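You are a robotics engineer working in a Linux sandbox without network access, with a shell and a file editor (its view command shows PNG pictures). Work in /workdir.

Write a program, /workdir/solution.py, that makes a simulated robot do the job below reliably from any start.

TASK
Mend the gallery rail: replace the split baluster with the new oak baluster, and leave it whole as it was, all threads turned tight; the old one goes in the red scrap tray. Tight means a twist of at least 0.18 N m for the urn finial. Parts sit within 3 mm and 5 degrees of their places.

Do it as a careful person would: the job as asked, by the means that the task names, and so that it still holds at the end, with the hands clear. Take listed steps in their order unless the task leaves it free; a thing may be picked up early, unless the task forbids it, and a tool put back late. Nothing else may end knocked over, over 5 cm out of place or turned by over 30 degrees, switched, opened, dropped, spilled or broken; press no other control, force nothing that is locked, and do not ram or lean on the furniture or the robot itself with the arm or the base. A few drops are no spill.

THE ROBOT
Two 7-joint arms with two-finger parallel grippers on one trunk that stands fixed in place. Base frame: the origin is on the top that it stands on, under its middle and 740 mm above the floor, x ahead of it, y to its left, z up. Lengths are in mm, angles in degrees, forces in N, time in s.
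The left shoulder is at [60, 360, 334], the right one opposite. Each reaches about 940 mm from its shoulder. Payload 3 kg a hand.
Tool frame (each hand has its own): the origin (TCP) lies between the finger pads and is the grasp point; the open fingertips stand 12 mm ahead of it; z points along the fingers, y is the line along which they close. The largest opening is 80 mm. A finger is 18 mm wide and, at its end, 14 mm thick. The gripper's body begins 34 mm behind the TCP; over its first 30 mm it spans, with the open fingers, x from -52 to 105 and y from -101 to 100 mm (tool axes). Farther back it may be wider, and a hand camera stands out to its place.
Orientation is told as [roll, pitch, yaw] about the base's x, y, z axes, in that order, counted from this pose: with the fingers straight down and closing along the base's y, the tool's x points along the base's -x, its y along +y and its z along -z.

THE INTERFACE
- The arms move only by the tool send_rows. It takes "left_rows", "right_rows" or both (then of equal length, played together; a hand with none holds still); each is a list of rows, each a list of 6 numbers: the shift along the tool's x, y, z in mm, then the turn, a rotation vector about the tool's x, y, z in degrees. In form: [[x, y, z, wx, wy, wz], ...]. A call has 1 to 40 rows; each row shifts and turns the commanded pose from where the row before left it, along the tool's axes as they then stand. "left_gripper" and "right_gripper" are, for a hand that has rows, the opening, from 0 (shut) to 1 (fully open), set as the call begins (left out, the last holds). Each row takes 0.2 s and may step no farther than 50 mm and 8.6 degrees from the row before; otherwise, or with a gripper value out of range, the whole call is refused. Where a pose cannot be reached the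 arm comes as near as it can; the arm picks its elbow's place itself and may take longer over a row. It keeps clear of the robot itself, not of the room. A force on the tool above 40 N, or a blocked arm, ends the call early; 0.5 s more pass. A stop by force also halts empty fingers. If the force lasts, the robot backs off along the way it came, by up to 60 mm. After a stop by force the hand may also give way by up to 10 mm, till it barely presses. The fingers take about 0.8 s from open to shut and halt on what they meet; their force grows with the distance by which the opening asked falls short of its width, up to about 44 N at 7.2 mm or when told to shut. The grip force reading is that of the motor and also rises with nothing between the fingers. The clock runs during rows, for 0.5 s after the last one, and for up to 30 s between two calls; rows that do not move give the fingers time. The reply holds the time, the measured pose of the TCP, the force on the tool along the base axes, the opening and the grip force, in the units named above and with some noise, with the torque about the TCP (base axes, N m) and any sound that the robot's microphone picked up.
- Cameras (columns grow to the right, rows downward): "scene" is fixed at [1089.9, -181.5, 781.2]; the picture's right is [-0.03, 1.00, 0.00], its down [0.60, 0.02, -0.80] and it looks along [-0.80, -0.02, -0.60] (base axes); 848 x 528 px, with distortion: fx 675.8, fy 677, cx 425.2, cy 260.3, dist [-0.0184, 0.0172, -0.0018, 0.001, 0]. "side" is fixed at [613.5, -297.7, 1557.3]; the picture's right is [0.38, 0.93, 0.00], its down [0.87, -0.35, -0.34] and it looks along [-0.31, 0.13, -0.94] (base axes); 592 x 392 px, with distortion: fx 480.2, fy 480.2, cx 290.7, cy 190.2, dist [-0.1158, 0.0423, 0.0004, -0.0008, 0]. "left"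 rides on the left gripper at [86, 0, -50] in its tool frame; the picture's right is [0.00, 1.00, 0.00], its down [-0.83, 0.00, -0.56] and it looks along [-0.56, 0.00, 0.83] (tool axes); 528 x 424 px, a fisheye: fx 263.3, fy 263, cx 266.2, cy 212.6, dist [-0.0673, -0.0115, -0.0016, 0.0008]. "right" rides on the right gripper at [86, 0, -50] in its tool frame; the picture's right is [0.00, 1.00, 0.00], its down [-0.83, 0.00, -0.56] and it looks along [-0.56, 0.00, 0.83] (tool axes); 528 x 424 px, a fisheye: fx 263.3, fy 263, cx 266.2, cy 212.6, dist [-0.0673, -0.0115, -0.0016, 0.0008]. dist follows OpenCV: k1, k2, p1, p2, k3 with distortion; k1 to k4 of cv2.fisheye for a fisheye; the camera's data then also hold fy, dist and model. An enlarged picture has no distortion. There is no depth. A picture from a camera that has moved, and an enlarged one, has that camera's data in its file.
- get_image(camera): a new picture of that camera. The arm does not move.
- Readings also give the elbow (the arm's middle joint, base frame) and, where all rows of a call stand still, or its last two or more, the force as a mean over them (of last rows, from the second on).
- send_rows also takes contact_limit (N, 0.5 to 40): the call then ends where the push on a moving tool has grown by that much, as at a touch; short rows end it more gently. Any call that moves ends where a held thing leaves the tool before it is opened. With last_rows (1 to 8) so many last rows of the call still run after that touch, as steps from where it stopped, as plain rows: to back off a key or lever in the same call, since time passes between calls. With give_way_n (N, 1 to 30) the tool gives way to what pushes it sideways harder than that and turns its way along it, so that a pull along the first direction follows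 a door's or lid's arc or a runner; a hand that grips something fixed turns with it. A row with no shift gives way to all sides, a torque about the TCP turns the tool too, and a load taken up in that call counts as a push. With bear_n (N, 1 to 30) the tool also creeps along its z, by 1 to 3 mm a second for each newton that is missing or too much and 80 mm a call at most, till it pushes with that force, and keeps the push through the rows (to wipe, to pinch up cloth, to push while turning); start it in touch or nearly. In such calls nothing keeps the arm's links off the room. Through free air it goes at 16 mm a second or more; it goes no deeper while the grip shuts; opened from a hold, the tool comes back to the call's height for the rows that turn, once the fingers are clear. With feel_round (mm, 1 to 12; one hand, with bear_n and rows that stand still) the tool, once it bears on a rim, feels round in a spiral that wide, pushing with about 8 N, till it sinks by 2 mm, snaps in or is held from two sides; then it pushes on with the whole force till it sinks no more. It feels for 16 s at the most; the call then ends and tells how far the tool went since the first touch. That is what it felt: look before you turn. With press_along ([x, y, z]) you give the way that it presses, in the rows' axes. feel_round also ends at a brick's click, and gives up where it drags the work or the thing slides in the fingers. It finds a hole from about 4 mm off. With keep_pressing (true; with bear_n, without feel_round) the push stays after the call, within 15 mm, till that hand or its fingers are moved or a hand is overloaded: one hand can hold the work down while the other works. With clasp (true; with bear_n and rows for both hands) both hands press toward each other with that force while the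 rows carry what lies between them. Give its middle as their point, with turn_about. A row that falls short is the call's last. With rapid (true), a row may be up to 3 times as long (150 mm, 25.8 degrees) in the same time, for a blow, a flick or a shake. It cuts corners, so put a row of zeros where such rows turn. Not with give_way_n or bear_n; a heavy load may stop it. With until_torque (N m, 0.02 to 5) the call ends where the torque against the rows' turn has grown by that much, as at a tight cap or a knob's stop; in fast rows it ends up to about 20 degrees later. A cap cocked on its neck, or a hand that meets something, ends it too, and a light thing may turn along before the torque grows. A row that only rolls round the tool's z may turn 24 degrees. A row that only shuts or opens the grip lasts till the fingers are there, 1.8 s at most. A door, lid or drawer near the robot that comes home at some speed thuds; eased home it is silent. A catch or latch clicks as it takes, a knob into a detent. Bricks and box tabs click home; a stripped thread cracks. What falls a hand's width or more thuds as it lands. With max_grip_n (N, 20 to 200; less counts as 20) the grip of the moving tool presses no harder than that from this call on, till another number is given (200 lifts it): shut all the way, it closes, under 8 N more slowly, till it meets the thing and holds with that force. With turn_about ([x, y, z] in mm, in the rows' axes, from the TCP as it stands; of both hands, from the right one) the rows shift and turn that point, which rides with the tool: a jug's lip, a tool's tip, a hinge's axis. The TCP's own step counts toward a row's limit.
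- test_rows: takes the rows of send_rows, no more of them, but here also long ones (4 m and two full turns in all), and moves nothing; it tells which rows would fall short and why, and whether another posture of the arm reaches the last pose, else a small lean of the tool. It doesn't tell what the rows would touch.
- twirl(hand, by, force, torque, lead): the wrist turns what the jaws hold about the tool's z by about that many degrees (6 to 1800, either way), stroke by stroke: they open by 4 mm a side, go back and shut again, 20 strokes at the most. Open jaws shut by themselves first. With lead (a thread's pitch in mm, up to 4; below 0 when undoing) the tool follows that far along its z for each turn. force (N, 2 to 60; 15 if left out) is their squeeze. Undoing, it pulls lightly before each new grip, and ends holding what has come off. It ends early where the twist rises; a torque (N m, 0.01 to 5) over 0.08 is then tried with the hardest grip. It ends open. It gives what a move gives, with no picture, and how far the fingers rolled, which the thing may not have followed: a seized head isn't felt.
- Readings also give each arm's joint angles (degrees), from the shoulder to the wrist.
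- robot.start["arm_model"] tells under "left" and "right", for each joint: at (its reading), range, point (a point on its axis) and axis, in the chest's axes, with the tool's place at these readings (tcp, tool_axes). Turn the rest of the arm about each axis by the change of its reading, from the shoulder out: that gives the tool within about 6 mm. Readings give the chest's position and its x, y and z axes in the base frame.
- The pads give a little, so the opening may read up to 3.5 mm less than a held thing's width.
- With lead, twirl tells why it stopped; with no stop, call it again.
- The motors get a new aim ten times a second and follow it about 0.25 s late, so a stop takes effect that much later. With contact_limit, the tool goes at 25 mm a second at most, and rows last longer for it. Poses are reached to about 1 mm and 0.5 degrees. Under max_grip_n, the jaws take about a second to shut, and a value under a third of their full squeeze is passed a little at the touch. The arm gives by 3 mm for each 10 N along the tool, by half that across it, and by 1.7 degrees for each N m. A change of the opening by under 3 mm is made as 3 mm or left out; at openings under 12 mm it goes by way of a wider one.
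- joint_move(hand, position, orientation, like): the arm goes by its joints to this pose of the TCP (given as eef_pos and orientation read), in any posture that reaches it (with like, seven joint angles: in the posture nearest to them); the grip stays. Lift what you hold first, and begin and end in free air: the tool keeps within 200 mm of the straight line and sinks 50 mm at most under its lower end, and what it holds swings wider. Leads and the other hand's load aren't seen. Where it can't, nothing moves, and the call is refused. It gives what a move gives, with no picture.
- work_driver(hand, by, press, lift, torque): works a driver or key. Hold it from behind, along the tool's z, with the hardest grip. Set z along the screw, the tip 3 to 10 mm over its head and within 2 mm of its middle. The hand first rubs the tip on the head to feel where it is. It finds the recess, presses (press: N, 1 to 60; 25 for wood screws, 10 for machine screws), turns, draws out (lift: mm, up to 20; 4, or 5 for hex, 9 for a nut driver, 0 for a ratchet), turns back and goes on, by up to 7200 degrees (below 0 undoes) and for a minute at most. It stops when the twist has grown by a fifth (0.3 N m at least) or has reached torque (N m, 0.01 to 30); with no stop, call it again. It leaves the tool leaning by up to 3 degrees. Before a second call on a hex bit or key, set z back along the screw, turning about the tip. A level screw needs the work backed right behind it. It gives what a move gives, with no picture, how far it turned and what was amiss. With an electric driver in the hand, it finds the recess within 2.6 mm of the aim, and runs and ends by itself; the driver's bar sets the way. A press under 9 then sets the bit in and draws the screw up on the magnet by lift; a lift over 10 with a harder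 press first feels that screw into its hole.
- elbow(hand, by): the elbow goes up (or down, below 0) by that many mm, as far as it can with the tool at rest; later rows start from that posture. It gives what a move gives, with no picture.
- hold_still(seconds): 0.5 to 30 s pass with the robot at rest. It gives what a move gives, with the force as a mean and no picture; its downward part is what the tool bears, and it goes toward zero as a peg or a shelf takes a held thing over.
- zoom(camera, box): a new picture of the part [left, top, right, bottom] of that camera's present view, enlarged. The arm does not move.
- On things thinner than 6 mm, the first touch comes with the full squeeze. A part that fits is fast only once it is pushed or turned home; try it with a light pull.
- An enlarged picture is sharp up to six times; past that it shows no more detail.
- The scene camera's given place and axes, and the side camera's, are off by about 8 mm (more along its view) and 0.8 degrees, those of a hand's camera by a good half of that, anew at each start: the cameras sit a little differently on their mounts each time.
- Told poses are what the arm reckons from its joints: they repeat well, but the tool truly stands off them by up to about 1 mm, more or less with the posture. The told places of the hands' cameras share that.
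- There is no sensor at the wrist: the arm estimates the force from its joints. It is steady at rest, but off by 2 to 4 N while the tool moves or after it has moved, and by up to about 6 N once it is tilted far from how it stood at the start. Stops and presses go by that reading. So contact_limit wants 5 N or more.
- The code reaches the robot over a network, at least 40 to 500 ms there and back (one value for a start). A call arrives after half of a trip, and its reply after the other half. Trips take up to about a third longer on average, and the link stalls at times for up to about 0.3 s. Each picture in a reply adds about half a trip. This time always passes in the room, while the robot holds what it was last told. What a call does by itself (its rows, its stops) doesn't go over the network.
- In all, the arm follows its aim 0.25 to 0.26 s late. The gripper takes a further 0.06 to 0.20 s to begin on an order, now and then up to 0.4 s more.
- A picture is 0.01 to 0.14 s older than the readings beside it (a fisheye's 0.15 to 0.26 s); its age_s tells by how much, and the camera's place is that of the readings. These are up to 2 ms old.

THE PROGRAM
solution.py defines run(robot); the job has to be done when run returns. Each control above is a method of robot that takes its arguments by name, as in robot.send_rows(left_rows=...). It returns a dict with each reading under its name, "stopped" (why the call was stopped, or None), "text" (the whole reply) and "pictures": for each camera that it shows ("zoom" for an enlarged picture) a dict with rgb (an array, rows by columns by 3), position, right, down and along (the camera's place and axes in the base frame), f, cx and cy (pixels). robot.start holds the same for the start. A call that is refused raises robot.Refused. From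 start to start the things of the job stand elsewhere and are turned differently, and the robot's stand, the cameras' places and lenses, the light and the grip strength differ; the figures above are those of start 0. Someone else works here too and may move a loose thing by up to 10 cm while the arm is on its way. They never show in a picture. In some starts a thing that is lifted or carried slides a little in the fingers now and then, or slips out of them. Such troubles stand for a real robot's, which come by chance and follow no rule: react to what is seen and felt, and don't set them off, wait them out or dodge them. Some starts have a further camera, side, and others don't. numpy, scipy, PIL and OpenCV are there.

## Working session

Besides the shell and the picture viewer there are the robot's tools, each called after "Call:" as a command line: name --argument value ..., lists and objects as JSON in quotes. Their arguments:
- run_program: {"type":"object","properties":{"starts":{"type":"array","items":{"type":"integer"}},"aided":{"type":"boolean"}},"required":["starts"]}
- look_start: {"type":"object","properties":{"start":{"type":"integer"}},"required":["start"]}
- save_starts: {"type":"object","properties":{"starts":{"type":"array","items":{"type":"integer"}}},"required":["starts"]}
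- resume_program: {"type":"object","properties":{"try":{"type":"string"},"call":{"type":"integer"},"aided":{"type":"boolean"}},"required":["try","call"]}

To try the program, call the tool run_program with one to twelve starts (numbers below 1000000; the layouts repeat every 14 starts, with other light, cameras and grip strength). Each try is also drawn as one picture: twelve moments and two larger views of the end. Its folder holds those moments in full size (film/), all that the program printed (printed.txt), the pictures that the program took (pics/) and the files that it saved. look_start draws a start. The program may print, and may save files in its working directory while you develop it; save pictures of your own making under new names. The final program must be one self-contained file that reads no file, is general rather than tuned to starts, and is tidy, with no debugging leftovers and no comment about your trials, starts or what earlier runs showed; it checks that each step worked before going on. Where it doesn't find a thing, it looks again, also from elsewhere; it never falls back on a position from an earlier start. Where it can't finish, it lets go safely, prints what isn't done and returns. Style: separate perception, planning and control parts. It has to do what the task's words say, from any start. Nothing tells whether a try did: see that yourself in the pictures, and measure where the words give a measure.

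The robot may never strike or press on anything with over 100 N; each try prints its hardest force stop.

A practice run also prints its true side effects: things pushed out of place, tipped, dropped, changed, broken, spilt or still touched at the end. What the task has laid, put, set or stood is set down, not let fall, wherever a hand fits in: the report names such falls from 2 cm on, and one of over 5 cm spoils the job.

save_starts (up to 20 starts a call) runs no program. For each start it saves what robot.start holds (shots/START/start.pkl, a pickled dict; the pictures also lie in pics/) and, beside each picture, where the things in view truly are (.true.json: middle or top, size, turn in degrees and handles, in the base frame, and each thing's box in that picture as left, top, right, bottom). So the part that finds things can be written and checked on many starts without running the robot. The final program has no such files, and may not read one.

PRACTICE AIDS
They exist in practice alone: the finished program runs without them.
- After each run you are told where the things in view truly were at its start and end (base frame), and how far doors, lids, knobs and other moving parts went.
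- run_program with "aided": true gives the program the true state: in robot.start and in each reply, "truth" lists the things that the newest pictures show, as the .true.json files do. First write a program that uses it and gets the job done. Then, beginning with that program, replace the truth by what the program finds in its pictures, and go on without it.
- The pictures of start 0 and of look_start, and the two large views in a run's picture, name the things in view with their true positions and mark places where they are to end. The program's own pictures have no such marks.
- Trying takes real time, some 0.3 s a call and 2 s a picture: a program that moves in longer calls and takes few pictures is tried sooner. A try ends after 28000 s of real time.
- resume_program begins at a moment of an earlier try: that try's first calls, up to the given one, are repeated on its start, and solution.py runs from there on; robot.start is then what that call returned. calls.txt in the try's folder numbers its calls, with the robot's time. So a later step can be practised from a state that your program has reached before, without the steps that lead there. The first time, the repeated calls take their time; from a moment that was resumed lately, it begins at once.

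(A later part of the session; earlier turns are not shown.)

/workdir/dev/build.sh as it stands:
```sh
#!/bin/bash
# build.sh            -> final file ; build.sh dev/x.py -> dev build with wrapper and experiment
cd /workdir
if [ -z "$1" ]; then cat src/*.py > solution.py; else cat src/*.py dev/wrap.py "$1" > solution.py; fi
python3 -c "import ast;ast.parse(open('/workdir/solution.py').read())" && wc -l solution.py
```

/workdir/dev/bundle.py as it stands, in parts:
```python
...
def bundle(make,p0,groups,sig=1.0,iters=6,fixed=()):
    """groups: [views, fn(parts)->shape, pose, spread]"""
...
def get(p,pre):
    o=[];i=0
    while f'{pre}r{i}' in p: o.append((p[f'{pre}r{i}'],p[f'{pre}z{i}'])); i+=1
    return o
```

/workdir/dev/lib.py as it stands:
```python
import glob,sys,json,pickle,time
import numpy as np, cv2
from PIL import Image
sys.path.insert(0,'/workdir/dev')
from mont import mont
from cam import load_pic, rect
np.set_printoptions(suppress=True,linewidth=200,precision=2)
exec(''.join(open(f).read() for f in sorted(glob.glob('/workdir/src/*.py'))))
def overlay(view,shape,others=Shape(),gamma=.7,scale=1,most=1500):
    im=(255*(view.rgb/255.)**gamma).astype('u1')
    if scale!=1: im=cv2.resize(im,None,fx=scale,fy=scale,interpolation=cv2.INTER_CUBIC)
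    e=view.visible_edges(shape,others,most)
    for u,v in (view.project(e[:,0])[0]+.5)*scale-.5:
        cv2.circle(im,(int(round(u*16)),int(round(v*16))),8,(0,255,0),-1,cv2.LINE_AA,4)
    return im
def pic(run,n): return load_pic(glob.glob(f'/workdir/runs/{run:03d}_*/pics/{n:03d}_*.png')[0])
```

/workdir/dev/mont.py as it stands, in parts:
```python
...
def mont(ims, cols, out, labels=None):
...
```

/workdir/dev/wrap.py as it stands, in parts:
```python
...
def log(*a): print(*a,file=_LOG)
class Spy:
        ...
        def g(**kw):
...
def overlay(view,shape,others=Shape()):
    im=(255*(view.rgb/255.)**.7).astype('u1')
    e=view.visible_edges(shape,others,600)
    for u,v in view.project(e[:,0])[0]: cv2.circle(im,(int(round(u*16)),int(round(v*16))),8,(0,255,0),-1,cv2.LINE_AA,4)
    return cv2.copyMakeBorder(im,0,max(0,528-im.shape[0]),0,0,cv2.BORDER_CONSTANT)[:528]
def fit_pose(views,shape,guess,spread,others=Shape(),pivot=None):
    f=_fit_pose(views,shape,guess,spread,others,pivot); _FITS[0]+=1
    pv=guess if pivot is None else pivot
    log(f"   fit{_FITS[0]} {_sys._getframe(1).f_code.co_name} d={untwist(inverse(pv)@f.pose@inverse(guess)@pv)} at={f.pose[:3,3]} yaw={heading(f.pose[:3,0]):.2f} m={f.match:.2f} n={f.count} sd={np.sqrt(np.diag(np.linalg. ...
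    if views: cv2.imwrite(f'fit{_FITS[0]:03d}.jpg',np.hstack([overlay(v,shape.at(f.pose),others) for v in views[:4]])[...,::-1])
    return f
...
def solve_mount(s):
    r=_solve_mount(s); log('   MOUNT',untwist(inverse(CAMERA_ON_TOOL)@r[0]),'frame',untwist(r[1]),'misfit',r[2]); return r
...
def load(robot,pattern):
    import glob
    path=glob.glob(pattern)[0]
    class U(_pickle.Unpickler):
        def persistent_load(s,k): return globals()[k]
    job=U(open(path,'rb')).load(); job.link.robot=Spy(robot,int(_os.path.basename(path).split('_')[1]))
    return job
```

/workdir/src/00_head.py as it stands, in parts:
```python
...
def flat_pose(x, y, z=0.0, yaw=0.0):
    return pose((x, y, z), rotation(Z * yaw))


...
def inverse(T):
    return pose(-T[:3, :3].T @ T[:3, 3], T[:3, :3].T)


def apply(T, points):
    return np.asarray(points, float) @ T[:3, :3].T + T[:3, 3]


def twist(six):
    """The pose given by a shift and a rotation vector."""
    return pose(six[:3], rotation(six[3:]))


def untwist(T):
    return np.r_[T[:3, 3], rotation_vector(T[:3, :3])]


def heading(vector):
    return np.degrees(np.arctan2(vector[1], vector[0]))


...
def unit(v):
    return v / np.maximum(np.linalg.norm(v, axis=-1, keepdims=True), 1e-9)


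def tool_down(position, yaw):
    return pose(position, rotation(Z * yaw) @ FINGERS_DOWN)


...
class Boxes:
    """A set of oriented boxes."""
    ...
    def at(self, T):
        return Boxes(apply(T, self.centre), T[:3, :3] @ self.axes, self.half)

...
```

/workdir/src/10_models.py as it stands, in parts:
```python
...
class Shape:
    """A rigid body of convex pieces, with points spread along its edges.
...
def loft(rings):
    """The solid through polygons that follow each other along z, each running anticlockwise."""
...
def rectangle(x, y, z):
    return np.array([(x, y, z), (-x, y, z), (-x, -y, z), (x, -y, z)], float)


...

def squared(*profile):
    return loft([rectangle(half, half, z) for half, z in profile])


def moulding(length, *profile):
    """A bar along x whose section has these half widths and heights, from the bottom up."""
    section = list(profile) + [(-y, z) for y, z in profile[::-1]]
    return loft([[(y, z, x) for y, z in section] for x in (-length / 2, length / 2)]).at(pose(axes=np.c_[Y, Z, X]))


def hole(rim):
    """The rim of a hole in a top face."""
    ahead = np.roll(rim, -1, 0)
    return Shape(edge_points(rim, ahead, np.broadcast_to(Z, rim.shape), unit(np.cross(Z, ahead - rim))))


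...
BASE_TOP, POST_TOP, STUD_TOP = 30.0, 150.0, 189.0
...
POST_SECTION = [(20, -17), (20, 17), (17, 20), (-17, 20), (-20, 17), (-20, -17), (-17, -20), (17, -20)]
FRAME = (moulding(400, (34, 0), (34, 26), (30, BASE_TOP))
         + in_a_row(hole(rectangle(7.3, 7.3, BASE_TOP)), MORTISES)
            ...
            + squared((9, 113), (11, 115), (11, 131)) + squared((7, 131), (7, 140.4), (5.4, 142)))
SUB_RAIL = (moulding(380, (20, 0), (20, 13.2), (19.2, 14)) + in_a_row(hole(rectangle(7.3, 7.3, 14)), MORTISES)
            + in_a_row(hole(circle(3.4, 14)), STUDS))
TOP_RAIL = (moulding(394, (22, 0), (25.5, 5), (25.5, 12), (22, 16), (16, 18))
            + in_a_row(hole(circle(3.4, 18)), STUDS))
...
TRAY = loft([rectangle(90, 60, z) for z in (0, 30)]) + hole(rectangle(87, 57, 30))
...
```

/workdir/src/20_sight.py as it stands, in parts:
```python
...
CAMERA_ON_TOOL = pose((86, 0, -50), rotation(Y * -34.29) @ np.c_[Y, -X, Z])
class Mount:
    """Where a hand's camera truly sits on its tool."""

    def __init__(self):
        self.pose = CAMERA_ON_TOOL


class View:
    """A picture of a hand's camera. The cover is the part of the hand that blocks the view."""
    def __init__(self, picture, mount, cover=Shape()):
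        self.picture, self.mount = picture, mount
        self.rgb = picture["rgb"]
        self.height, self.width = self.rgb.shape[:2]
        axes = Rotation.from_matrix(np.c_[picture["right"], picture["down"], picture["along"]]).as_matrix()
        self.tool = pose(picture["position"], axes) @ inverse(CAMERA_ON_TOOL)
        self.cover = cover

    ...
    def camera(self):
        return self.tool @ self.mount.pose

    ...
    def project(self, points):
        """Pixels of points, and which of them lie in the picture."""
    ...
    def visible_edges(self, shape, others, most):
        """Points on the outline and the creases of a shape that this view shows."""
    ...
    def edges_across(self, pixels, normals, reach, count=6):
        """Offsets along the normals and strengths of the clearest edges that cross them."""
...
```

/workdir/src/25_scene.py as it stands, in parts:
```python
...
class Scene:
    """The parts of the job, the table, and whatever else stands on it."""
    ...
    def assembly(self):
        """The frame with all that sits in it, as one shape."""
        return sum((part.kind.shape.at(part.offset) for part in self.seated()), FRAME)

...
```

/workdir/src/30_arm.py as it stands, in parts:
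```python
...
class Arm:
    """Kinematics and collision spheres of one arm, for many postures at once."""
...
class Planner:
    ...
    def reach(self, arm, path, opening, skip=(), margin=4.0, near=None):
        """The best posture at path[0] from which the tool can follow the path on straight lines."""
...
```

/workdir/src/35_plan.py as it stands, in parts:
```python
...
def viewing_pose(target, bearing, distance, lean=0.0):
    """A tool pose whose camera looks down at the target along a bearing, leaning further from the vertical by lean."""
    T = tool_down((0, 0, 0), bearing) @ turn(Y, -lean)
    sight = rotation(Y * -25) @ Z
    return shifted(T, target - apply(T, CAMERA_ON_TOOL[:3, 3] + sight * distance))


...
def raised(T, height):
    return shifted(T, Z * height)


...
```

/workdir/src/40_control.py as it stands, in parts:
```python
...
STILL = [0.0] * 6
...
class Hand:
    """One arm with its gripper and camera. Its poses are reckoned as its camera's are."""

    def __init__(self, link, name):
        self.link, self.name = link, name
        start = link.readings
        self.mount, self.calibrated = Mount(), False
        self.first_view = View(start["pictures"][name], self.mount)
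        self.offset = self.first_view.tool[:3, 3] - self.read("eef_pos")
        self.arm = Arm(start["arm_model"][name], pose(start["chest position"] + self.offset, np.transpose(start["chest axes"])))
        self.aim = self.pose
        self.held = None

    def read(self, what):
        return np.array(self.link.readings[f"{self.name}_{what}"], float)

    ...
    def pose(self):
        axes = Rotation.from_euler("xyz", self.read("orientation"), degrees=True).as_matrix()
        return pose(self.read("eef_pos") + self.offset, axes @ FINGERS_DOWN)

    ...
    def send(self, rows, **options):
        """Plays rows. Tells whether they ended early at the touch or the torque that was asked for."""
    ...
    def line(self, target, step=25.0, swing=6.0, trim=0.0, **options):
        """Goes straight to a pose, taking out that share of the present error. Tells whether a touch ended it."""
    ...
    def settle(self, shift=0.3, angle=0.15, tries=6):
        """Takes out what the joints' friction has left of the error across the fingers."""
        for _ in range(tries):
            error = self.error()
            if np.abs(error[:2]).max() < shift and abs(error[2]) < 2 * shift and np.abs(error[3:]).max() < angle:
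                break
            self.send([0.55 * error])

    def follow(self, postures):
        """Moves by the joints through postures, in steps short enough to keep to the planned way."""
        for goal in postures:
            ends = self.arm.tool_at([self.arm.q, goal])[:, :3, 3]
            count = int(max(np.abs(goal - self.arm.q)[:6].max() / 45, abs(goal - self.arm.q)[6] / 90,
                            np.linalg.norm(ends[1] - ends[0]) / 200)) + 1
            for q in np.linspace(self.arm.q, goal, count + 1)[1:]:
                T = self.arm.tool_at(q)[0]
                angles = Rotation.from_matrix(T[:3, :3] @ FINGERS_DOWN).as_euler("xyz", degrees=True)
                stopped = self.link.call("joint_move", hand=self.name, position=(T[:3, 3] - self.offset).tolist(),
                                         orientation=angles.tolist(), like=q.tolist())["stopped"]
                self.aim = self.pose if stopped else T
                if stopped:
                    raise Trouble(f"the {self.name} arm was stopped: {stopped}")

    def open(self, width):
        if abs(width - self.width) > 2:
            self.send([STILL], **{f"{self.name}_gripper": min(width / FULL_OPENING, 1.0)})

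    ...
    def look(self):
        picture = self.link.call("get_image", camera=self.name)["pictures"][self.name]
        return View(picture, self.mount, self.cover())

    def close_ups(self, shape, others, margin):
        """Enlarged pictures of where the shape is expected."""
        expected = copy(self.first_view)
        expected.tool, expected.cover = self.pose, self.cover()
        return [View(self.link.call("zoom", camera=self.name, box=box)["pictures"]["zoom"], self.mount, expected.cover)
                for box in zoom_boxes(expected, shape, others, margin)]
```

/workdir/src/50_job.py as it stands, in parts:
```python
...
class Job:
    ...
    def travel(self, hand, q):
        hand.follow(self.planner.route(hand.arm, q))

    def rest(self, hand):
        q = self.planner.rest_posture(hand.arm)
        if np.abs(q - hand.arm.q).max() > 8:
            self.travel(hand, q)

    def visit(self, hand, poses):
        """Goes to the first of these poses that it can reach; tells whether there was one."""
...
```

View /workdir/dev/view/a.png

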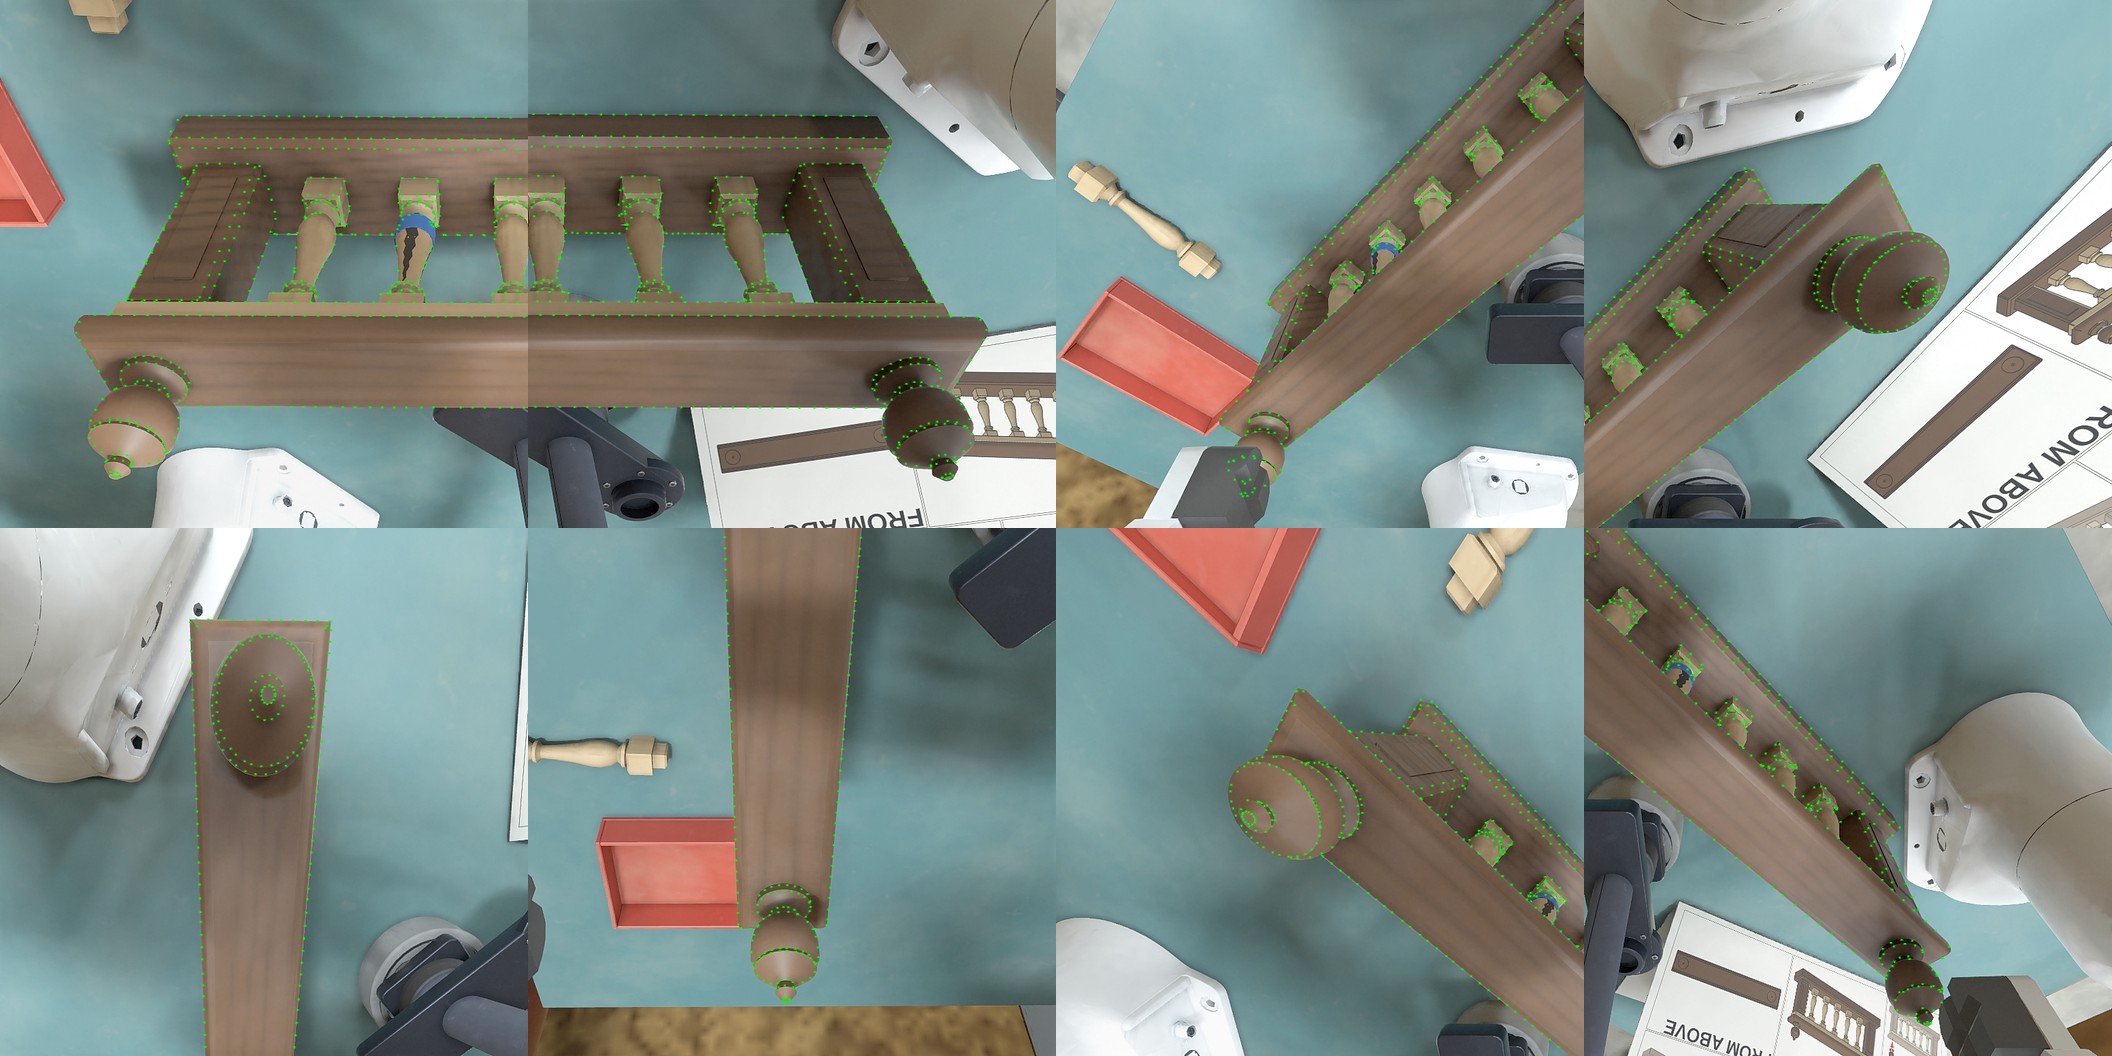

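```bash
cd /workdir; python3 - <<'E'
import re
s=open('src/10_models.py').read()
a=s.index('def squared('); b=s.index('def hole(')
s=s[:a]+'''def moulded(stretch, *profile):
    """A block with this profile of half widths and heights all round, and longer along x by stretch each way."""
    return loft([rectangle(half + stretch, half, z) for half, z in profile])


'''+s[b:]
s=s.replace('moulding(400, (34, 0), (34, 26), (30, BASE_TOP))','moulded(166, (33.9, 0), (33.9, 25.6), (30.1, BASE_TOP))')
s=s.replace('squared(','moulded(0, ')
s=s.replace('moulding(380, (20, 0), (20, 13.2), (19.2, 14))','moulded(170, (19.1, 0), (20, 0.9), (20, 13.1), (19.1, 14))')
s=s.replace('moulding(394, (22, 0), (25.5, 5), (25.5, 12), (22, 16), (16, 18))','moulded(171.5, (23, 0), (25.55, 2.6), (25.6, 12), (23.3, 16.2), (20.6, 18))')
open('src/10_models.py','w').write(s)
E
cd dev; cat > t9.py <<'E'
from bundle import *
sc=Scene(); shape=sc.assembly(); G=flat_pose(120.8,-99.6,0,44.9)
M={}
for name,ns in (('L',(36,41,52,63,71,77,82,88)),('R',(102,107,113,118,128,133,139,144))):
    m=Mount(); S=[]
    for n in ns:
        r=fit_pose([View(pic(10,n),m)],shape,G,(7,7,5,.6,.6,1.5))
        vs=[View(pic(10,n+k),m) for k in (1,2)]
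        f=fit_pose(vs,shape,r.pose,(2,2,2,.6,.6,.6)); S.append((vs[0].tool,m.pose,f))
    mp,fr,mis=solve_mount(S); print(name,untwist(inverse(CAMERA_ON_TOOL)@mp),untwist(fr),mis,np.array([s[2].match for s in S]))
    for t,a,f in S: print('   ',untwist(inverse(fr)@t@mp@inverse(t@a)@f.pose))
    for sub in ([0,2,4,6],[0,1,3,4,6],[0,2,4,5,7],[1,3,5,7]):
        mp2,fr2,mis=solve_mount([S[i] for i in sub]); print(' sub',sub,untwist(inverse(mp)@mp2),untwist(inverse(fr)@fr2))
    m.pose=mp; M[name]=m
p0=dict(x=90,y=60,h=30,w=3,fl=4,x0=90,y0=60)
def make(p):
    return loft([rectangle(p['x0'],p['y0'],0),rectangle(p['x'],p['y'],p['h'])])+hole(rectangle(p['x']-p['w'],p['y']-p['w'],p['h']))
d=json.load(open('/workdir/shots/9/pics/000_scene.true.json')) if 0 else None
import re
print([l for l in open('/workdir/runs/010_start9/log.txt') if 'TRUTH' in l][0])
E
python3 t9.py
```

```text
L [-4.43  1.55 -0.15  0.25  0.06  0.3 ] [120.65 -99.57   0.12   0.    -0.01  44.91] [1.   0.33 0.71 0.3  1.07 0.41 2.17 0.49] [0.73 0.7  0.69 0.66 0.71 0.66 0.7  0.67]
    [-0.14  0.46 -0.6   0.13  0.01 -0.02]
    [-0.   -0.2   0.05 -0.    0.06  0.02]
    [-0.14  0.23  0.52  0.04  0.12  0.02]
    [-0.13  0.02  0.19 -0.01  0.06 -0.02]
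    [-0.2  -0.46 -0.37 -0.18 -0.01  0.02]
    [ 0.19 -0.12  0.05 -0.06 -0.03 -0.02]
    [ 0.95  0.39  1.26  0.1  -0.42  0.06]
    [-0.06 -0.    0.17  0.04 -0.07 -0.07]
 sub [0, 2, 4, 6] [-0.11  0.06 -0.05  0.01  0.03 -0.03] [-0.02  0.1  -0.03  0.01 -0.01  0.07]
 sub [0, 1, 3, 4, 6] [-0.12  0.14 -0.07  0.01  0.04 -0.04] [-0.02  0.02 -0.    0.   -0.    0.07]
 sub [0, 2, 4, 5, 7] [ 0.21  0.35 -0.07  0.06 -0.05  0.05] [-0.03  0.01 -0.06 -0.    0.01 -0.08]
 sub [1, 3, 5, 7] [-0.16 -0.12  0.15 -0.01  0.03 -0.05] [-0.01 -0.07 -0.12 -0.    0.01  0.04]
R [-2.02 -3.8   0.19 -0.3  -0.4  -0.1 ] [121.84 -99.42   0.34   0.01   0.08  44.76] [1.85 0.69 2.58 1.23 2.16 0.53 1.86 0.52] [0.73 0.69 0.7  0.64 0.66 0.63 0.7  0.65]
    [ 0.5   1.45 -0.14  0.23  0.01  0.04]
    [-0.37  0.23 -0.23  0.04  0.11  0.04]
    [-1.71  0.3   1.16  0.1   0.49  0.03]
    [-0.96  0.09  0.11 -0.05  0.22 -0.  ]
    [ 0.11 -1.79 -0.12 -0.26  0.01 -0.11]
    [ 0.09 -0.38  0.02 -0.05  0.01 -0.05]
    [ 1.18  0.19  0.98  0.06 -0.35  0.04]
    [ 0.15  0.    0.14  0.06 -0.04 -0.07]
 sub [0, 2, 4, 6] [ 0.02 -0.26 -0.21  0.04  0.02 -0.03] [ 0.32 -0.02 -0.07 -0.01 -0.05  0.05]
 sub [0, 1, 3, 4, 6] [-0.3   0.07 -0.21  0.02  0.08 -0.07] [ 0.06  0.11 -0.01 -0.   -0.03  0.12]
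 sub [0, 2, 4, 5, 7] [ 0.2   0.24 -0.16  0.1  -0.03  0.03] [ 0.29 -0.13 -0.05 -0.01 -0.03 -0.07]
 sub [1, 3, 5, 7] [-0.32 -0.04  0.26 -0.    0.06 -0.06] [-0.19 -0.02 -0.32 -0.01  0.01  0.07]
     TRUTH galleryb[121,-100,95]/45/0 oakbalus[42,-179,90]/45/0 oakbalus[81,-139,90]/45/0 oakbalus[121,-100,90]/45/0 oakbalus[383,-63,11]/42/90 oakbalus[200,-21,90]/45/0 mortised[121,-100,157]/45/0 moldedto[121,-100,173]/45/0 urnfinia[2,-219,209]/45/0 urnfinia[240,19,209]/45/0 splitbal[161,-60,90]/45/0
```

```bash
cd /workdir/dev; cat > t10.py <<'E'
from bundle import *
sc=Scene(); shape=sc.assembly(); G=flat_pose(120.8,-99.6,0,44.9)
for name,ns,x in (('L',(36,41,52,63,71,77,82,88),[-4.43,1.55,-0.15,0.25,0.06,0.3]),('R',(102,107,113,118,128,133,139,144),[-2.02,-3.8,0.19,-0.3,-0.4,-0.1])):
  for k_ in (0.993,1,1.007):
    m=Mount(); m.pose=CAMERA_ON_TOOL@twist(x); S=[]
    for n in ns:
        ps=[pic(10,n+k) for k in (1,2)]
        for p in ps: p['f']=p['f']*k_
        vs=[View(p,m) for p in ps]
        f=fit_pose(vs,shape,G,(2,2,2,.6,.6,.6)); f=fit_pose(vs,shape,f.pose,(1,1,1,.3,.3,.3));  S.append((vs[0].tool,m.pose,f))
    mp,fr,mis=solve_mount(S); print(name,k_,untwist(inverse(CAMERA_ON_TOOL)@mp),untwist(fr),mis,np.array([s[2].match for s in S]).mean().round(3))
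print({k:v for k,v in pic(10,37).items() if k!='rgb'})
E
python3 t10.py
```

```text
L 0.993 [-4.27  0.74  1.73  0.15  0.04  0.31] [120.7  -99.58  -0.04   0.01  -0.01  44.89] [0.76 0.78 0.7  0.69 1.   0.57 1.58 0.94] 0.698
L 1 [-4.44  1.57 -0.14  0.25  0.07  0.29] [120.66 -99.57   0.12  -0.    -0.    44.92] [1.03 0.35 0.74 0.28 1.1  0.39 2.18 0.44] 0.694
L 1.007 [-4.46  2.15 -2.38  0.33  0.07  0.27] [120.62 -99.61   0.15  -0.01  -0.    44.94] [1.28 0.34 1.34 0.37 1.06 0.38 3.12 0.33] 0.682
R 0.993 [-1.87 -4.44  1.84 -0.4  -0.43 -0.09] [121.84 -99.45   0.34   0.01   0.08  44.74] [1.68 1.03 2.   1.4  1.94 0.55 1.21 0.85] 0.68
R 1 [-1.98 -3.7   0.23 -0.29 -0.41 -0.1 ] [121.83 -99.42   0.34   0.01   0.09  44.75] [1.79 0.61 2.57 1.21 2.15 0.55 1.93 0.53] 0.673
R 1.007 [-1.94 -3.32 -2.06 -0.23 -0.41 -0.11] [121.83 -99.39   0.33   0.02   0.09  44.76] [1.91 0.68 3.48 1.13 2.36 0.46 2.86 0.58] 0.663
{'position': array([ 299.6, -280.2,  409.4]), 'right': array([-0.7 , -0.71, -0.  ]), 'down': array([-0.47,  0.46,  0.76]), 'along': array([-0.54,  0.53, -0.65]), 'f': 724.2, 'cx': 510.6, 'cy': 390.9, 'age_s': 0.22}
```

```bash
cd /workdir/dev; cat > t11.py <<'E'
from bundle import *
def intr(groups,shape,iters=5):
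    n=4; N=n+6*len(groups); x=np.zeros(n)
    base=[[dict(v.picture) for v in g[0]] for g in groups]
    for it in range(iters):
        H=np.zeros((N,N)); g=np.zeros(N); ms=[]
        for gi,(gr,bs) in enumerate(zip(groups,base)):
            views,T=gr; W=shape.at(T); m=[]
            for v,b in zip(views,bs):
                v.picture['f']=b['f']*(1+x[0]/100); v.picture['fy']=b.get('fy',b['f'])*(1+x[1]/100)
                v.picture['cx']=b['cx']+x[2]*b['f']/263; v.picture['cy']=b['cy']+x[3]*b['f']/263
                e=v.visible_edges(W,Shape(),1500)
                P=e[:,0]; px=v.project(P)[0]
                nr=unit(v.project(P+e[:,1]*.1)[0]-px)[:,::-1]*[1,-1]
                sl=np.stack([((v.project(P+a*.1)[0]-px)*nr).sum(1)/.1 for a in T[:3,:3].T],1)
                sc=np.linalg.norm(sl,axis=1); tol=np.hypot(.7,sc*[.35,.25,.15,.12,.12,.12,.12,.12][it])
                pl,st=v.edges_across(px,nr,int(max(4,np.max(tol)*3)))
                w=st*np.exp(-.5*(pl/(1.5*tol[:,None]))**2); bb=w.argmax(1); r=pl[np.arange(len(bb)),bb]; w=w.max(1); m+=list(w)
                J=np.zeros((len(P),N)); J[:,0]=nr[:,0]*(px[:,0]-b['cx'])/100; J[:,1]=nr[:,1]*(px[:,1]-b['cy'])/100; J[:,2:4]=nr*b['f']/263
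                J[:,n+6*gi:n+6*gi+6]=np.c_[sl,np.radians(np.cross(apply(inverse(T),P),sl))]
                w=w/tol**2; H+=(J.T*w)@J; g+=(w*r)@J
            ms.append(np.mean(m))
        C=np.linalg.inv(H+np.eye(N)*.05); d=C@g; x+=d[:n]
        for gi,gr in enumerate(groups): gr[1]=gr[1]@twist(d[n+6*gi:n+6*gi+6])
        print(x,np.sqrt(np.diag(C)[:n]),np.mean(ms).round(3))
sc=Scene(); shape=sc.assembly(); G=flat_pose(120.8,-99.6,0,44.9)
for name,ns,x in (('L',(36,41,52,63,71,77,82,88),[-4.43,1.55,-0.15,0.25,0.06,0.3]),('R',(102,107,113,118,128,133,139,144),[-2.02,-3.8,0.19,-0.3,-0.4,-0.1])):
  for ks in ((1,2),(0,)):
    m=Mount(); m.pose=CAMERA_ON_TOOL@twist(x); gs=[]
    for n in ns:
        vs=[View(pic(10,n+k),m) for k in ks]
        f=fit_pose(vs,shape,G,(2,2,2,.6,.6,.6)); gs.append([vs,f.pose])
    print(name,ks); intr(gs,shape,8)
    S=[(g[0][0].tool,m.pose,fit_pose(g[0],shape,g[1],(1,1,1,.3,.3,.3))) for g in gs]
    mp,fr,mis=solve_mount(S); print(untwist(inverse(CAMERA_ON_TOOL)@mp),untwist(fr),mis)
E
python3 t11.py
```

```text
L (1, 2)
[-0.43 -0.52 -0.12 -1.02] [0.04 0.04 0.08 0.12] 0.741
[-0.67 -0.75 -0.18 -1.54] [0.04 0.03 0.07 0.1 ] 0.728
[-0.8  -0.89 -0.17 -1.88] [0.03 0.03 0.06 0.09] 0.709
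[-0.87 -0.96 -0.14 -2.06] [0.03 0.03 0.06 0.09] 0.703
[-0.92 -1.01 -0.11 -2.18] [0.03 0.03 0.06 0.09] 0.704
[-0.94 -1.03 -0.11 -2.24] [0.03 0.03 0.06 0.09] 0.703
[-0.95 -1.03 -0.1  -2.29] [0.03 0.03 0.06 0.09] 0.703
[-0.95 -1.03 -0.1  -2.32] [0.03 0.03 0.06 0.09] 0.703
[-4.25 -0.01  2.91  0.46  0.02  0.31] [120.69 -99.57   0.05   0.01  -0.    44.9 ] [0.62 1.42 0.59 1.54 0.82 1.27 1.84 1.7 ]
L (0,)
[-0.54 -0.41 -0.05  0.39] [0.14 0.12 0.41 0.38] 0.686
[-0.7  -0.53 -0.05  0.63] [0.13 0.12 0.39 0.37] 0.685
[-0.81 -0.65 -0.33  0.65] [0.13 0.12 0.38 0.36] 0.682
[-0.87 -0.7  -0.42  0.68] [0.13 0.11 0.38 0.36] 0.68
[-0.88 -0.73 -0.34  0.72] [0.13 0.11 0.38 0.36] 0.682
[-0.93 -0.76 -0.37  0.67] [0.13 0.11 0.38 0.36] 0.679
[-0.94 -0.78 -0.42  0.56] [0.13 0.11 0.38 0.36] 0.681
[-0.96 -0.78 -0.29  0.67] [0.13 0.11 0.38 0.36] 0.681
[-4.51  0.6   2.89 -0.08  0.09  0.31] [120.62 -99.63  -0.12  -0.    -0.02  44.89] [0.43 0.44 0.68 0.79 0.72 0.69 0.96 0.88]
R (1, 2)
[-0.54 -0.5  -0.11 -1.  ] [0.04 0.04 0.07 0.12] 0.725
[-0.79 -0.71 -0.13 -1.37] [0.04 0.03 0.06 0.1 ] 0.71
[-0.89 -0.82 -0.11 -1.57] [0.03 0.03 0.06 0.09] 0.689
[-0.95 -0.87 -0.09 -1.65] [0.03 0.03 0.06 0.09] 0.684
[-0.96 -0.88 -0.08 -1.7 ] [0.03 0.03 0.06 0.09] 0.682
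[-0.97 -0.88 -0.07 -1.74] [0.03 0.03 0.06 0.09] 0.683
[-0.98 -0.89 -0.07 -1.75] [0.03 0.03 0.06 0.09] 0.683
[-0.98 -0.89 -0.07 -1.75] [0.03 0.03 0.06 0.09] 0.683
[-1.66 -4.92  2.84 -0.13 -0.49 -0.06] [121.87 -99.43   0.35   0.02   0.06  44.69] [1.75 1.38 2.56 1.71 2.01 0.82 1.49 1.32]
R (0,)
[-0.48 -0.38  0.37  0.66] [0.13 0.12 0.4  0.36] 0.662
[-0.69 -0.51  0.34  0.95] [0.13 0.11 0.39 0.35] 0.656
[-0.75 -0.57  0.24  0.94] [0.12 0.11 0.38 0.34] 0.651
[-0.8  -0.6   0.23  1.04] [0.12 0.11 0.37 0.34] 0.651
[-0.83 -0.63  0.24  0.99] [0.12 0.11 0.37 0.34] 0.651
[-0.85 -0.64  0.18  1.07] [0.12 0.11 0.37 0.34] 0.65
[-0.86 -0.63  0.21  1.12] [0.12 0.11 0.37 0.34] 0.65
[-0.83 -0.61  0.19  1.08] [0.12 0.11 0.37 0.34] 0.651
[-1.49 -4.37  2.58 -0.71 -0.34 -0.04] [121.92 -99.52   0.22  -0.     0.06  44.66] [1.14 1.14 1.4  1.37 1.05 0.29 1.06 0.71]
```

```bash
cd /workdir; cat > dev/x2.py <<'E'
def run(robot):
    job=load(robot,'/workdir/runs/010_start9/state_0125_cal.pkl'); L,R=job.hands['left'],job.hands['right']; scene=job.scene
    for p in scene.parts: p.kind=p.kind
    shape=scene.assembly(); yaw=heading(scene.frame.pose[:3,0]); target=apply(scene.frame.pose,Z*110)
    scene.clutter=Boxes()
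    for hand in (R,L):
        for bearing in (90,135):
            for far in (220,330,480):
                if not job.visit(hand,[viewing_pose(target,yaw+bearing,far,15 if bearing==90 else 0)]): log('no',bearing,far); continue
                views=hand.close_ups(shape.at(scene.frame.pose),Shape(),4)
                fit_pose(views,shape,scene.frame.pose,(2,2,2,.6,.6,.6))
        T=tool_down((330,-150,30) if hand is R else (300,250,30),90 if hand is R else 180)
        r=job.planner.reach(hand.arm,[raised(T,150),T,raised(T,-15)],80)
        if r:
            job.travel(hand,r.q); hand.line(raised(T,150)); hand.line(raised(T,-12)); hand.settle(); hand.send([STILL]*3)
            for i in range(12):
                hand.line(raised(hand.aim,-1)); hand.send([STILL]*2); log('   Z',hand.pose[2,3],hand.aim[2,3],hand.read('contact_force'))
                if hand.read('contact_force')[2]>14: break
            hand.line(raised(T,150))
        if hand is L:
            for b in (180,90,250):
                if job.visit(hand,[viewing_pose(np.array([417,106,10.]),b,250)]):
                    hand.look(); hand.close_ups(TRAY.at(flat_pose(417,106,0,45)),Shape(),25)
        job.rest(hand)
    log('offsets',L.offset,R.offset)
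E
dev/build.sh dev/x2.py; grep -n "^12[3-6]" runs/010_start9/calls.txt | cut -c1-150; tail -3 runs/010_start9/calls.txt | cut -c1-150
```

```text
1266 solution.py
123:123 136.0 s get_image
124:124 136.3 s zoom
125:125 136.6 s zoom
123 136.0 s get_image
124 136.3 s zoom
125 136.6 s zoom
```

Call:
resume_program --try "010_start9" --call 125 --aided true

```text
start 9: the program ran to its end; ended at 248 s after 114 calls; force stops 0; side effects: none; picture: runs/011_start9/film.png
truly, at the start (base frame, mm): gallery base rail middle [121.0, -100.0, 95.0], turned 45.0 degrees; oak baluster middle [42.0, -179.0, 90.0], turned 45.0 degrees; oak baluster middle [81.0, -139.0, 90.0], turned 45.0 degrees; oak baluster middle [121.0, -100.0, 90.0], turned 45.0 degrees; oak baluster middle [383.0, -63.0, 11.0], turned 42.0 degrees; oak baluster middle [200.0, -21.0, 90.0], turned 45.0 degrees; mortised sub rail middle [121.0, -100.0, 157.0], turned 45.0 degrees; molded top rail middle [121.0, -100.0, 173.0], turned 45.0 degrees; urn finial middle [2.0, -219.0, 209.0], turned 45.0 degrees; urn finial middle [240.0, 19.0, 209.0], turned 45.0 degrees; split baluster middle [161.0, -60.0, 90.0], turned 45.0 degrees; red scrap tray top [417.0, 106.0, 4.0], turned 45.0 degrees; red scrap tray middle [417.0, 106.0, 15.0], turned 45.0 degrees
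truly, at the end (base frame, mm): gallery base rail middle [121.0, -100.0, 95.0], turned 45.0 degrees; oak baluster middle [42.0, -179.0, 90.0], turned 45.0 degrees; oak baluster middle [81.0, -139.0, 90.0], turned 45.0 degrees; oak baluster middle [121.0, -100.0, 90.0], turned 45.0 degrees; oak baluster middle [383.0, -63.0, 11.0], turned 42.0 degrees; oak baluster middle [200.0, -21.0, 90.0], turned 45.0 degrees; mortised sub rail middle [121.0, -100.0, 157.0], turned 45.0 degrees; molded top rail middle [121.0, -100.0, 173.0], turned 45.0 degrees; urn finial middle [2.0, -219.0, 209.0], turned 45.0 degrees; urn finial middle [240.0, 19.0, 209.0], turned 45.0 degrees; split baluster middle [161.0, -60.0, 90.0], turned 45.0 degrees; red scrap tray top [417.0, 106.0, 4.0], turned 45.0 degrees
```

```bash
cd /workdir; grep -E "fit|  Z|^no|offsets|TROUBLE" runs/011_start9/log.txt | cut -c1-200; ls runs/011_start9/pics | grep png | tr '\n' ' '
```

```text
no 90 220
   fit1 run d=[ 0.27  1.63 -0.82  0.28  0.06  0.06] at=[120.92 -97.99  -0.47] yaw=44.82 m=0.73 n=1252 sd=[0.09 0.12 0.12 0.05 0.06 0.06]
   fit2 run d=[ 0.49  2.41 -0.23  0.31  0.03  0.09] at=[120.52 -97.27   0.11] yaw=44.85 m=0.70 n=1220 sd=[0.1  0.14 0.17 0.05 0.07 0.06]
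   fit3 run d=[ 0.38  0.67 -1.15  0.19 -0.07 -0.09] at=[121.67 -98.59  -0.81] yaw=44.68 m=0.67 n=754 sd=[0.16 0.12 0.17 0.06 0.09 0.04]
   fit4 run d=[ 0.04  0.49 -0.2   0.17  0.01 -0.05] at=[121.56 -98.96   0.15] yaw=44.71 m=0.66 n=782 sd=[0.15 0.12 0.24 0.05 0.08 0.04]
   fit5 run d=[ 0.03  0.88 -0.04  0.16  0.05 -0.01] at=[121.27 -98.69   0.3 ] yaw=44.75 m=0.67 n=419 sd=[0.2  0.14 0.32 0.06 0.08 0.04]
   Z 16.922463830520634 17.0 [0.7 1.7 1. ]
   Z 15.622463830520633 16.0 [0.9 1.4 1.2]
   Z 14.522463830520632 15.0 [0.5 0.9 0.6]
   Z 13.822463830520633 14.0 [0.9 1.1 1.1]
   Z 13.322463830520633 13.0 [-0.4  1.3  2.4]
   Z 13.222463830520633 12.0 [-0.3  1.2  3.8]
   Z 13.222463830520633 11.0 [-0.9  0.8  7. ]
   Z 13.222463830520633 10.0 [-1.8  0.5 10.1]
   Z 13.222463830520633 9.0 [-2.2  0.  13. ]
   Z 13.222463830520633 8.0 [-2.9 -0.3 16. ]
   fit6 run d=[-1.19  1.01 -1.24  0.22  0.02  0.16] at=[120.31 -99.46  -0.89] yaw=44.92 m=0.77 n=1296 sd=[0.12 0.13 0.16 0.06 0.08 0.08]
   fit7 run d=[-1.3   1.15 -1.48  0.19  0.01  0.2 ] at=[120.14 -99.43  -1.13] yaw=44.97 m=0.73 n=1237 sd=[0.09 0.12 0.12 0.05 0.07 0.06]
   fit8 run d=[-1.53  1.61 -0.8   0.21 -0.03  0.18] at=[119.65 -99.27  -0.45] yaw=44.94 m=0.70 n=1216 sd=[0.1  0.14 0.17 0.05 0.07 0.06]
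   fit9 run d=[-0.7   0.96 -0.72  0.19 -0.39  0.01] at=[120.7  -99.14  -0.38] yaw=44.78 m=0.70 n=730 sd=[0.17 0.12 0.16 0.05 0.08 0.04]
   fit10 run d=[-1.11  0.7  -0.62  0.03 -0.04  0.09] at=[120.59 -99.62  -0.27] yaw=44.85 m=0.67 n=778 sd=[0.14 0.11 0.23 0.05 0.08 0.04]
   fit11 run d=[-1.11  0.71 -0.19  0.03 -0.03  0.12] at=[120.58 -99.61   0.15] yaw=44.88 m=0.74 n=404 sd=[0.2  0.14 0.31 0.05 0.08 0.04]
offsets [-0.4   0.68 -0.21] [1.24 0.81 1.32]
147_zoom.png 151_zoom.png 152_zoom.png 155_zoom.png 156_zoom.png 160_zoom.png 161_zoom.png 165_zoom.png 166_zoom.png 169_zoom.png 217_zoom.png 218_zoom.png 219_zoom.png 224_zoom.png 225_zoom.png 230_zoom.png 231_zoom.png 236_zoom.png 237_zoom.png 241_zoom.png 242_zoom.png 245_zoom.png 250_left.png 251_zoom.png 252_zoom.png 258_left.png 259_zoom.png 260_zoom.png 265_left.png 266_zoom.png 267_zoom.png 
```

```bash
cd /workdir; python3 - <<'E'
s=open('src/20_sight.py').read()
s=s.replace('''    """Where a hand's camera truly sits on its tool."""

    def __init__(self):
        self.pose = CAMERA_ON_TOOL
''','''    """Where a hand's camera truly sits on its tool, and how far its told place is off the arm's readings."""

    def __init__(self, drift=0.0):
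        self.pose, self.drift = CAMERA_ON_TOOL, drift
''')
s=s.replace('self.tool = pose(picture["position"], axes) @','self.tool = pose(np.array(picture["position"]) - mount.drift, axes) @')
open('src/20_sight.py','w').write(s)
s=open('src/40_control.py').read()
s=s.replace('''    """One arm with its gripper and camera. Its poses are reckoned as its camera's are."""''','''    """One arm with its gripper and camera."""''')
s=s.replace('''        self.mount, self.calibrated = Mount(), False
        self.first_view = View(start["pictures"][name], self.mount)
        self.offset = self.first_view.tool[:3, 3] - self.read("eef_pos")
        self.arm = Arm(start["arm_model"][name], pose(start["chest position"] + self.offset, np.transpose(start["chest axes"])))
''','''        picture = start["pictures"][name]
        self.mount = Mount(View(picture, Mount()).tool[:3, 3] - self.read("eef_pos"))
        self.calibrated = False
        self.first_view = View(picture, self.mount)
        self.arm = Arm(start["arm_model"][name], pose(start["chest position"], np.transpose(start["chest axes"])))
''')
s=s.replace('self.read("eef_pos") + self.offset','self.read("eef_pos")').replace('(T[:3, 3] - self.offset).tolist()','T[:3, 3].tolist()')
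open('src/40_control.py','w').write(s)
E
cd dev; cat > t12.py <<'E'
from bundle import *
m=Mount(); m.pose=CAMERA_ON_TOOL@twist([-4.43,1.55,-0.15,0.25,0.06,0.3])
p0=dict(x=90,y=60,h=30,w=3,fl=4,x0=90,y0=60,w0=3)
def make(p):
    fl=rectangle(p['x0']-p['w0'],p['y0']-p['w0'],p['fl']); 
    return loft([rectangle(p['x0'],p['y0'],0),rectangle(p['x'],p['y'],p['h'])])+hole(rectangle(p['x']-p['w'],p['y']-p['w'],p['h']))
gs=[[[View(pic(11,n+k),m) for k in (1,2)],lambda s:s,flat_pose(417,106,0,yaw),[3,3,1,.2,.2,2]] for n in (250,258,265) for yaw in (135,)]
p=bundle(make,p0,gs,sig=2,iters=8,fixed=['fl','w0'])
for g in gs: print(untwist(g[2]))
s=make(p)
mont([overlay(g[0][i],s.at(g[2]),most=500) for i in (0,1) for g in gs ],3,'view/a.png')
E
python3 t12.py
```

```text
match [0.84 0.85 0.88]
x=90.05(0.24) y=59.78(0.16) h=30.75(0.56) w=3.71(0.02) x0=89.85(0.41) y0=60.05(0.22)
[417.03 105.69  -2.41  -0.01   0.19 134.93]
[417.22 106.68  -2.71  -0.07  -0.79 135.08]
[416.81 105.87  -2.51  -0.07   0.06 134.96]
```

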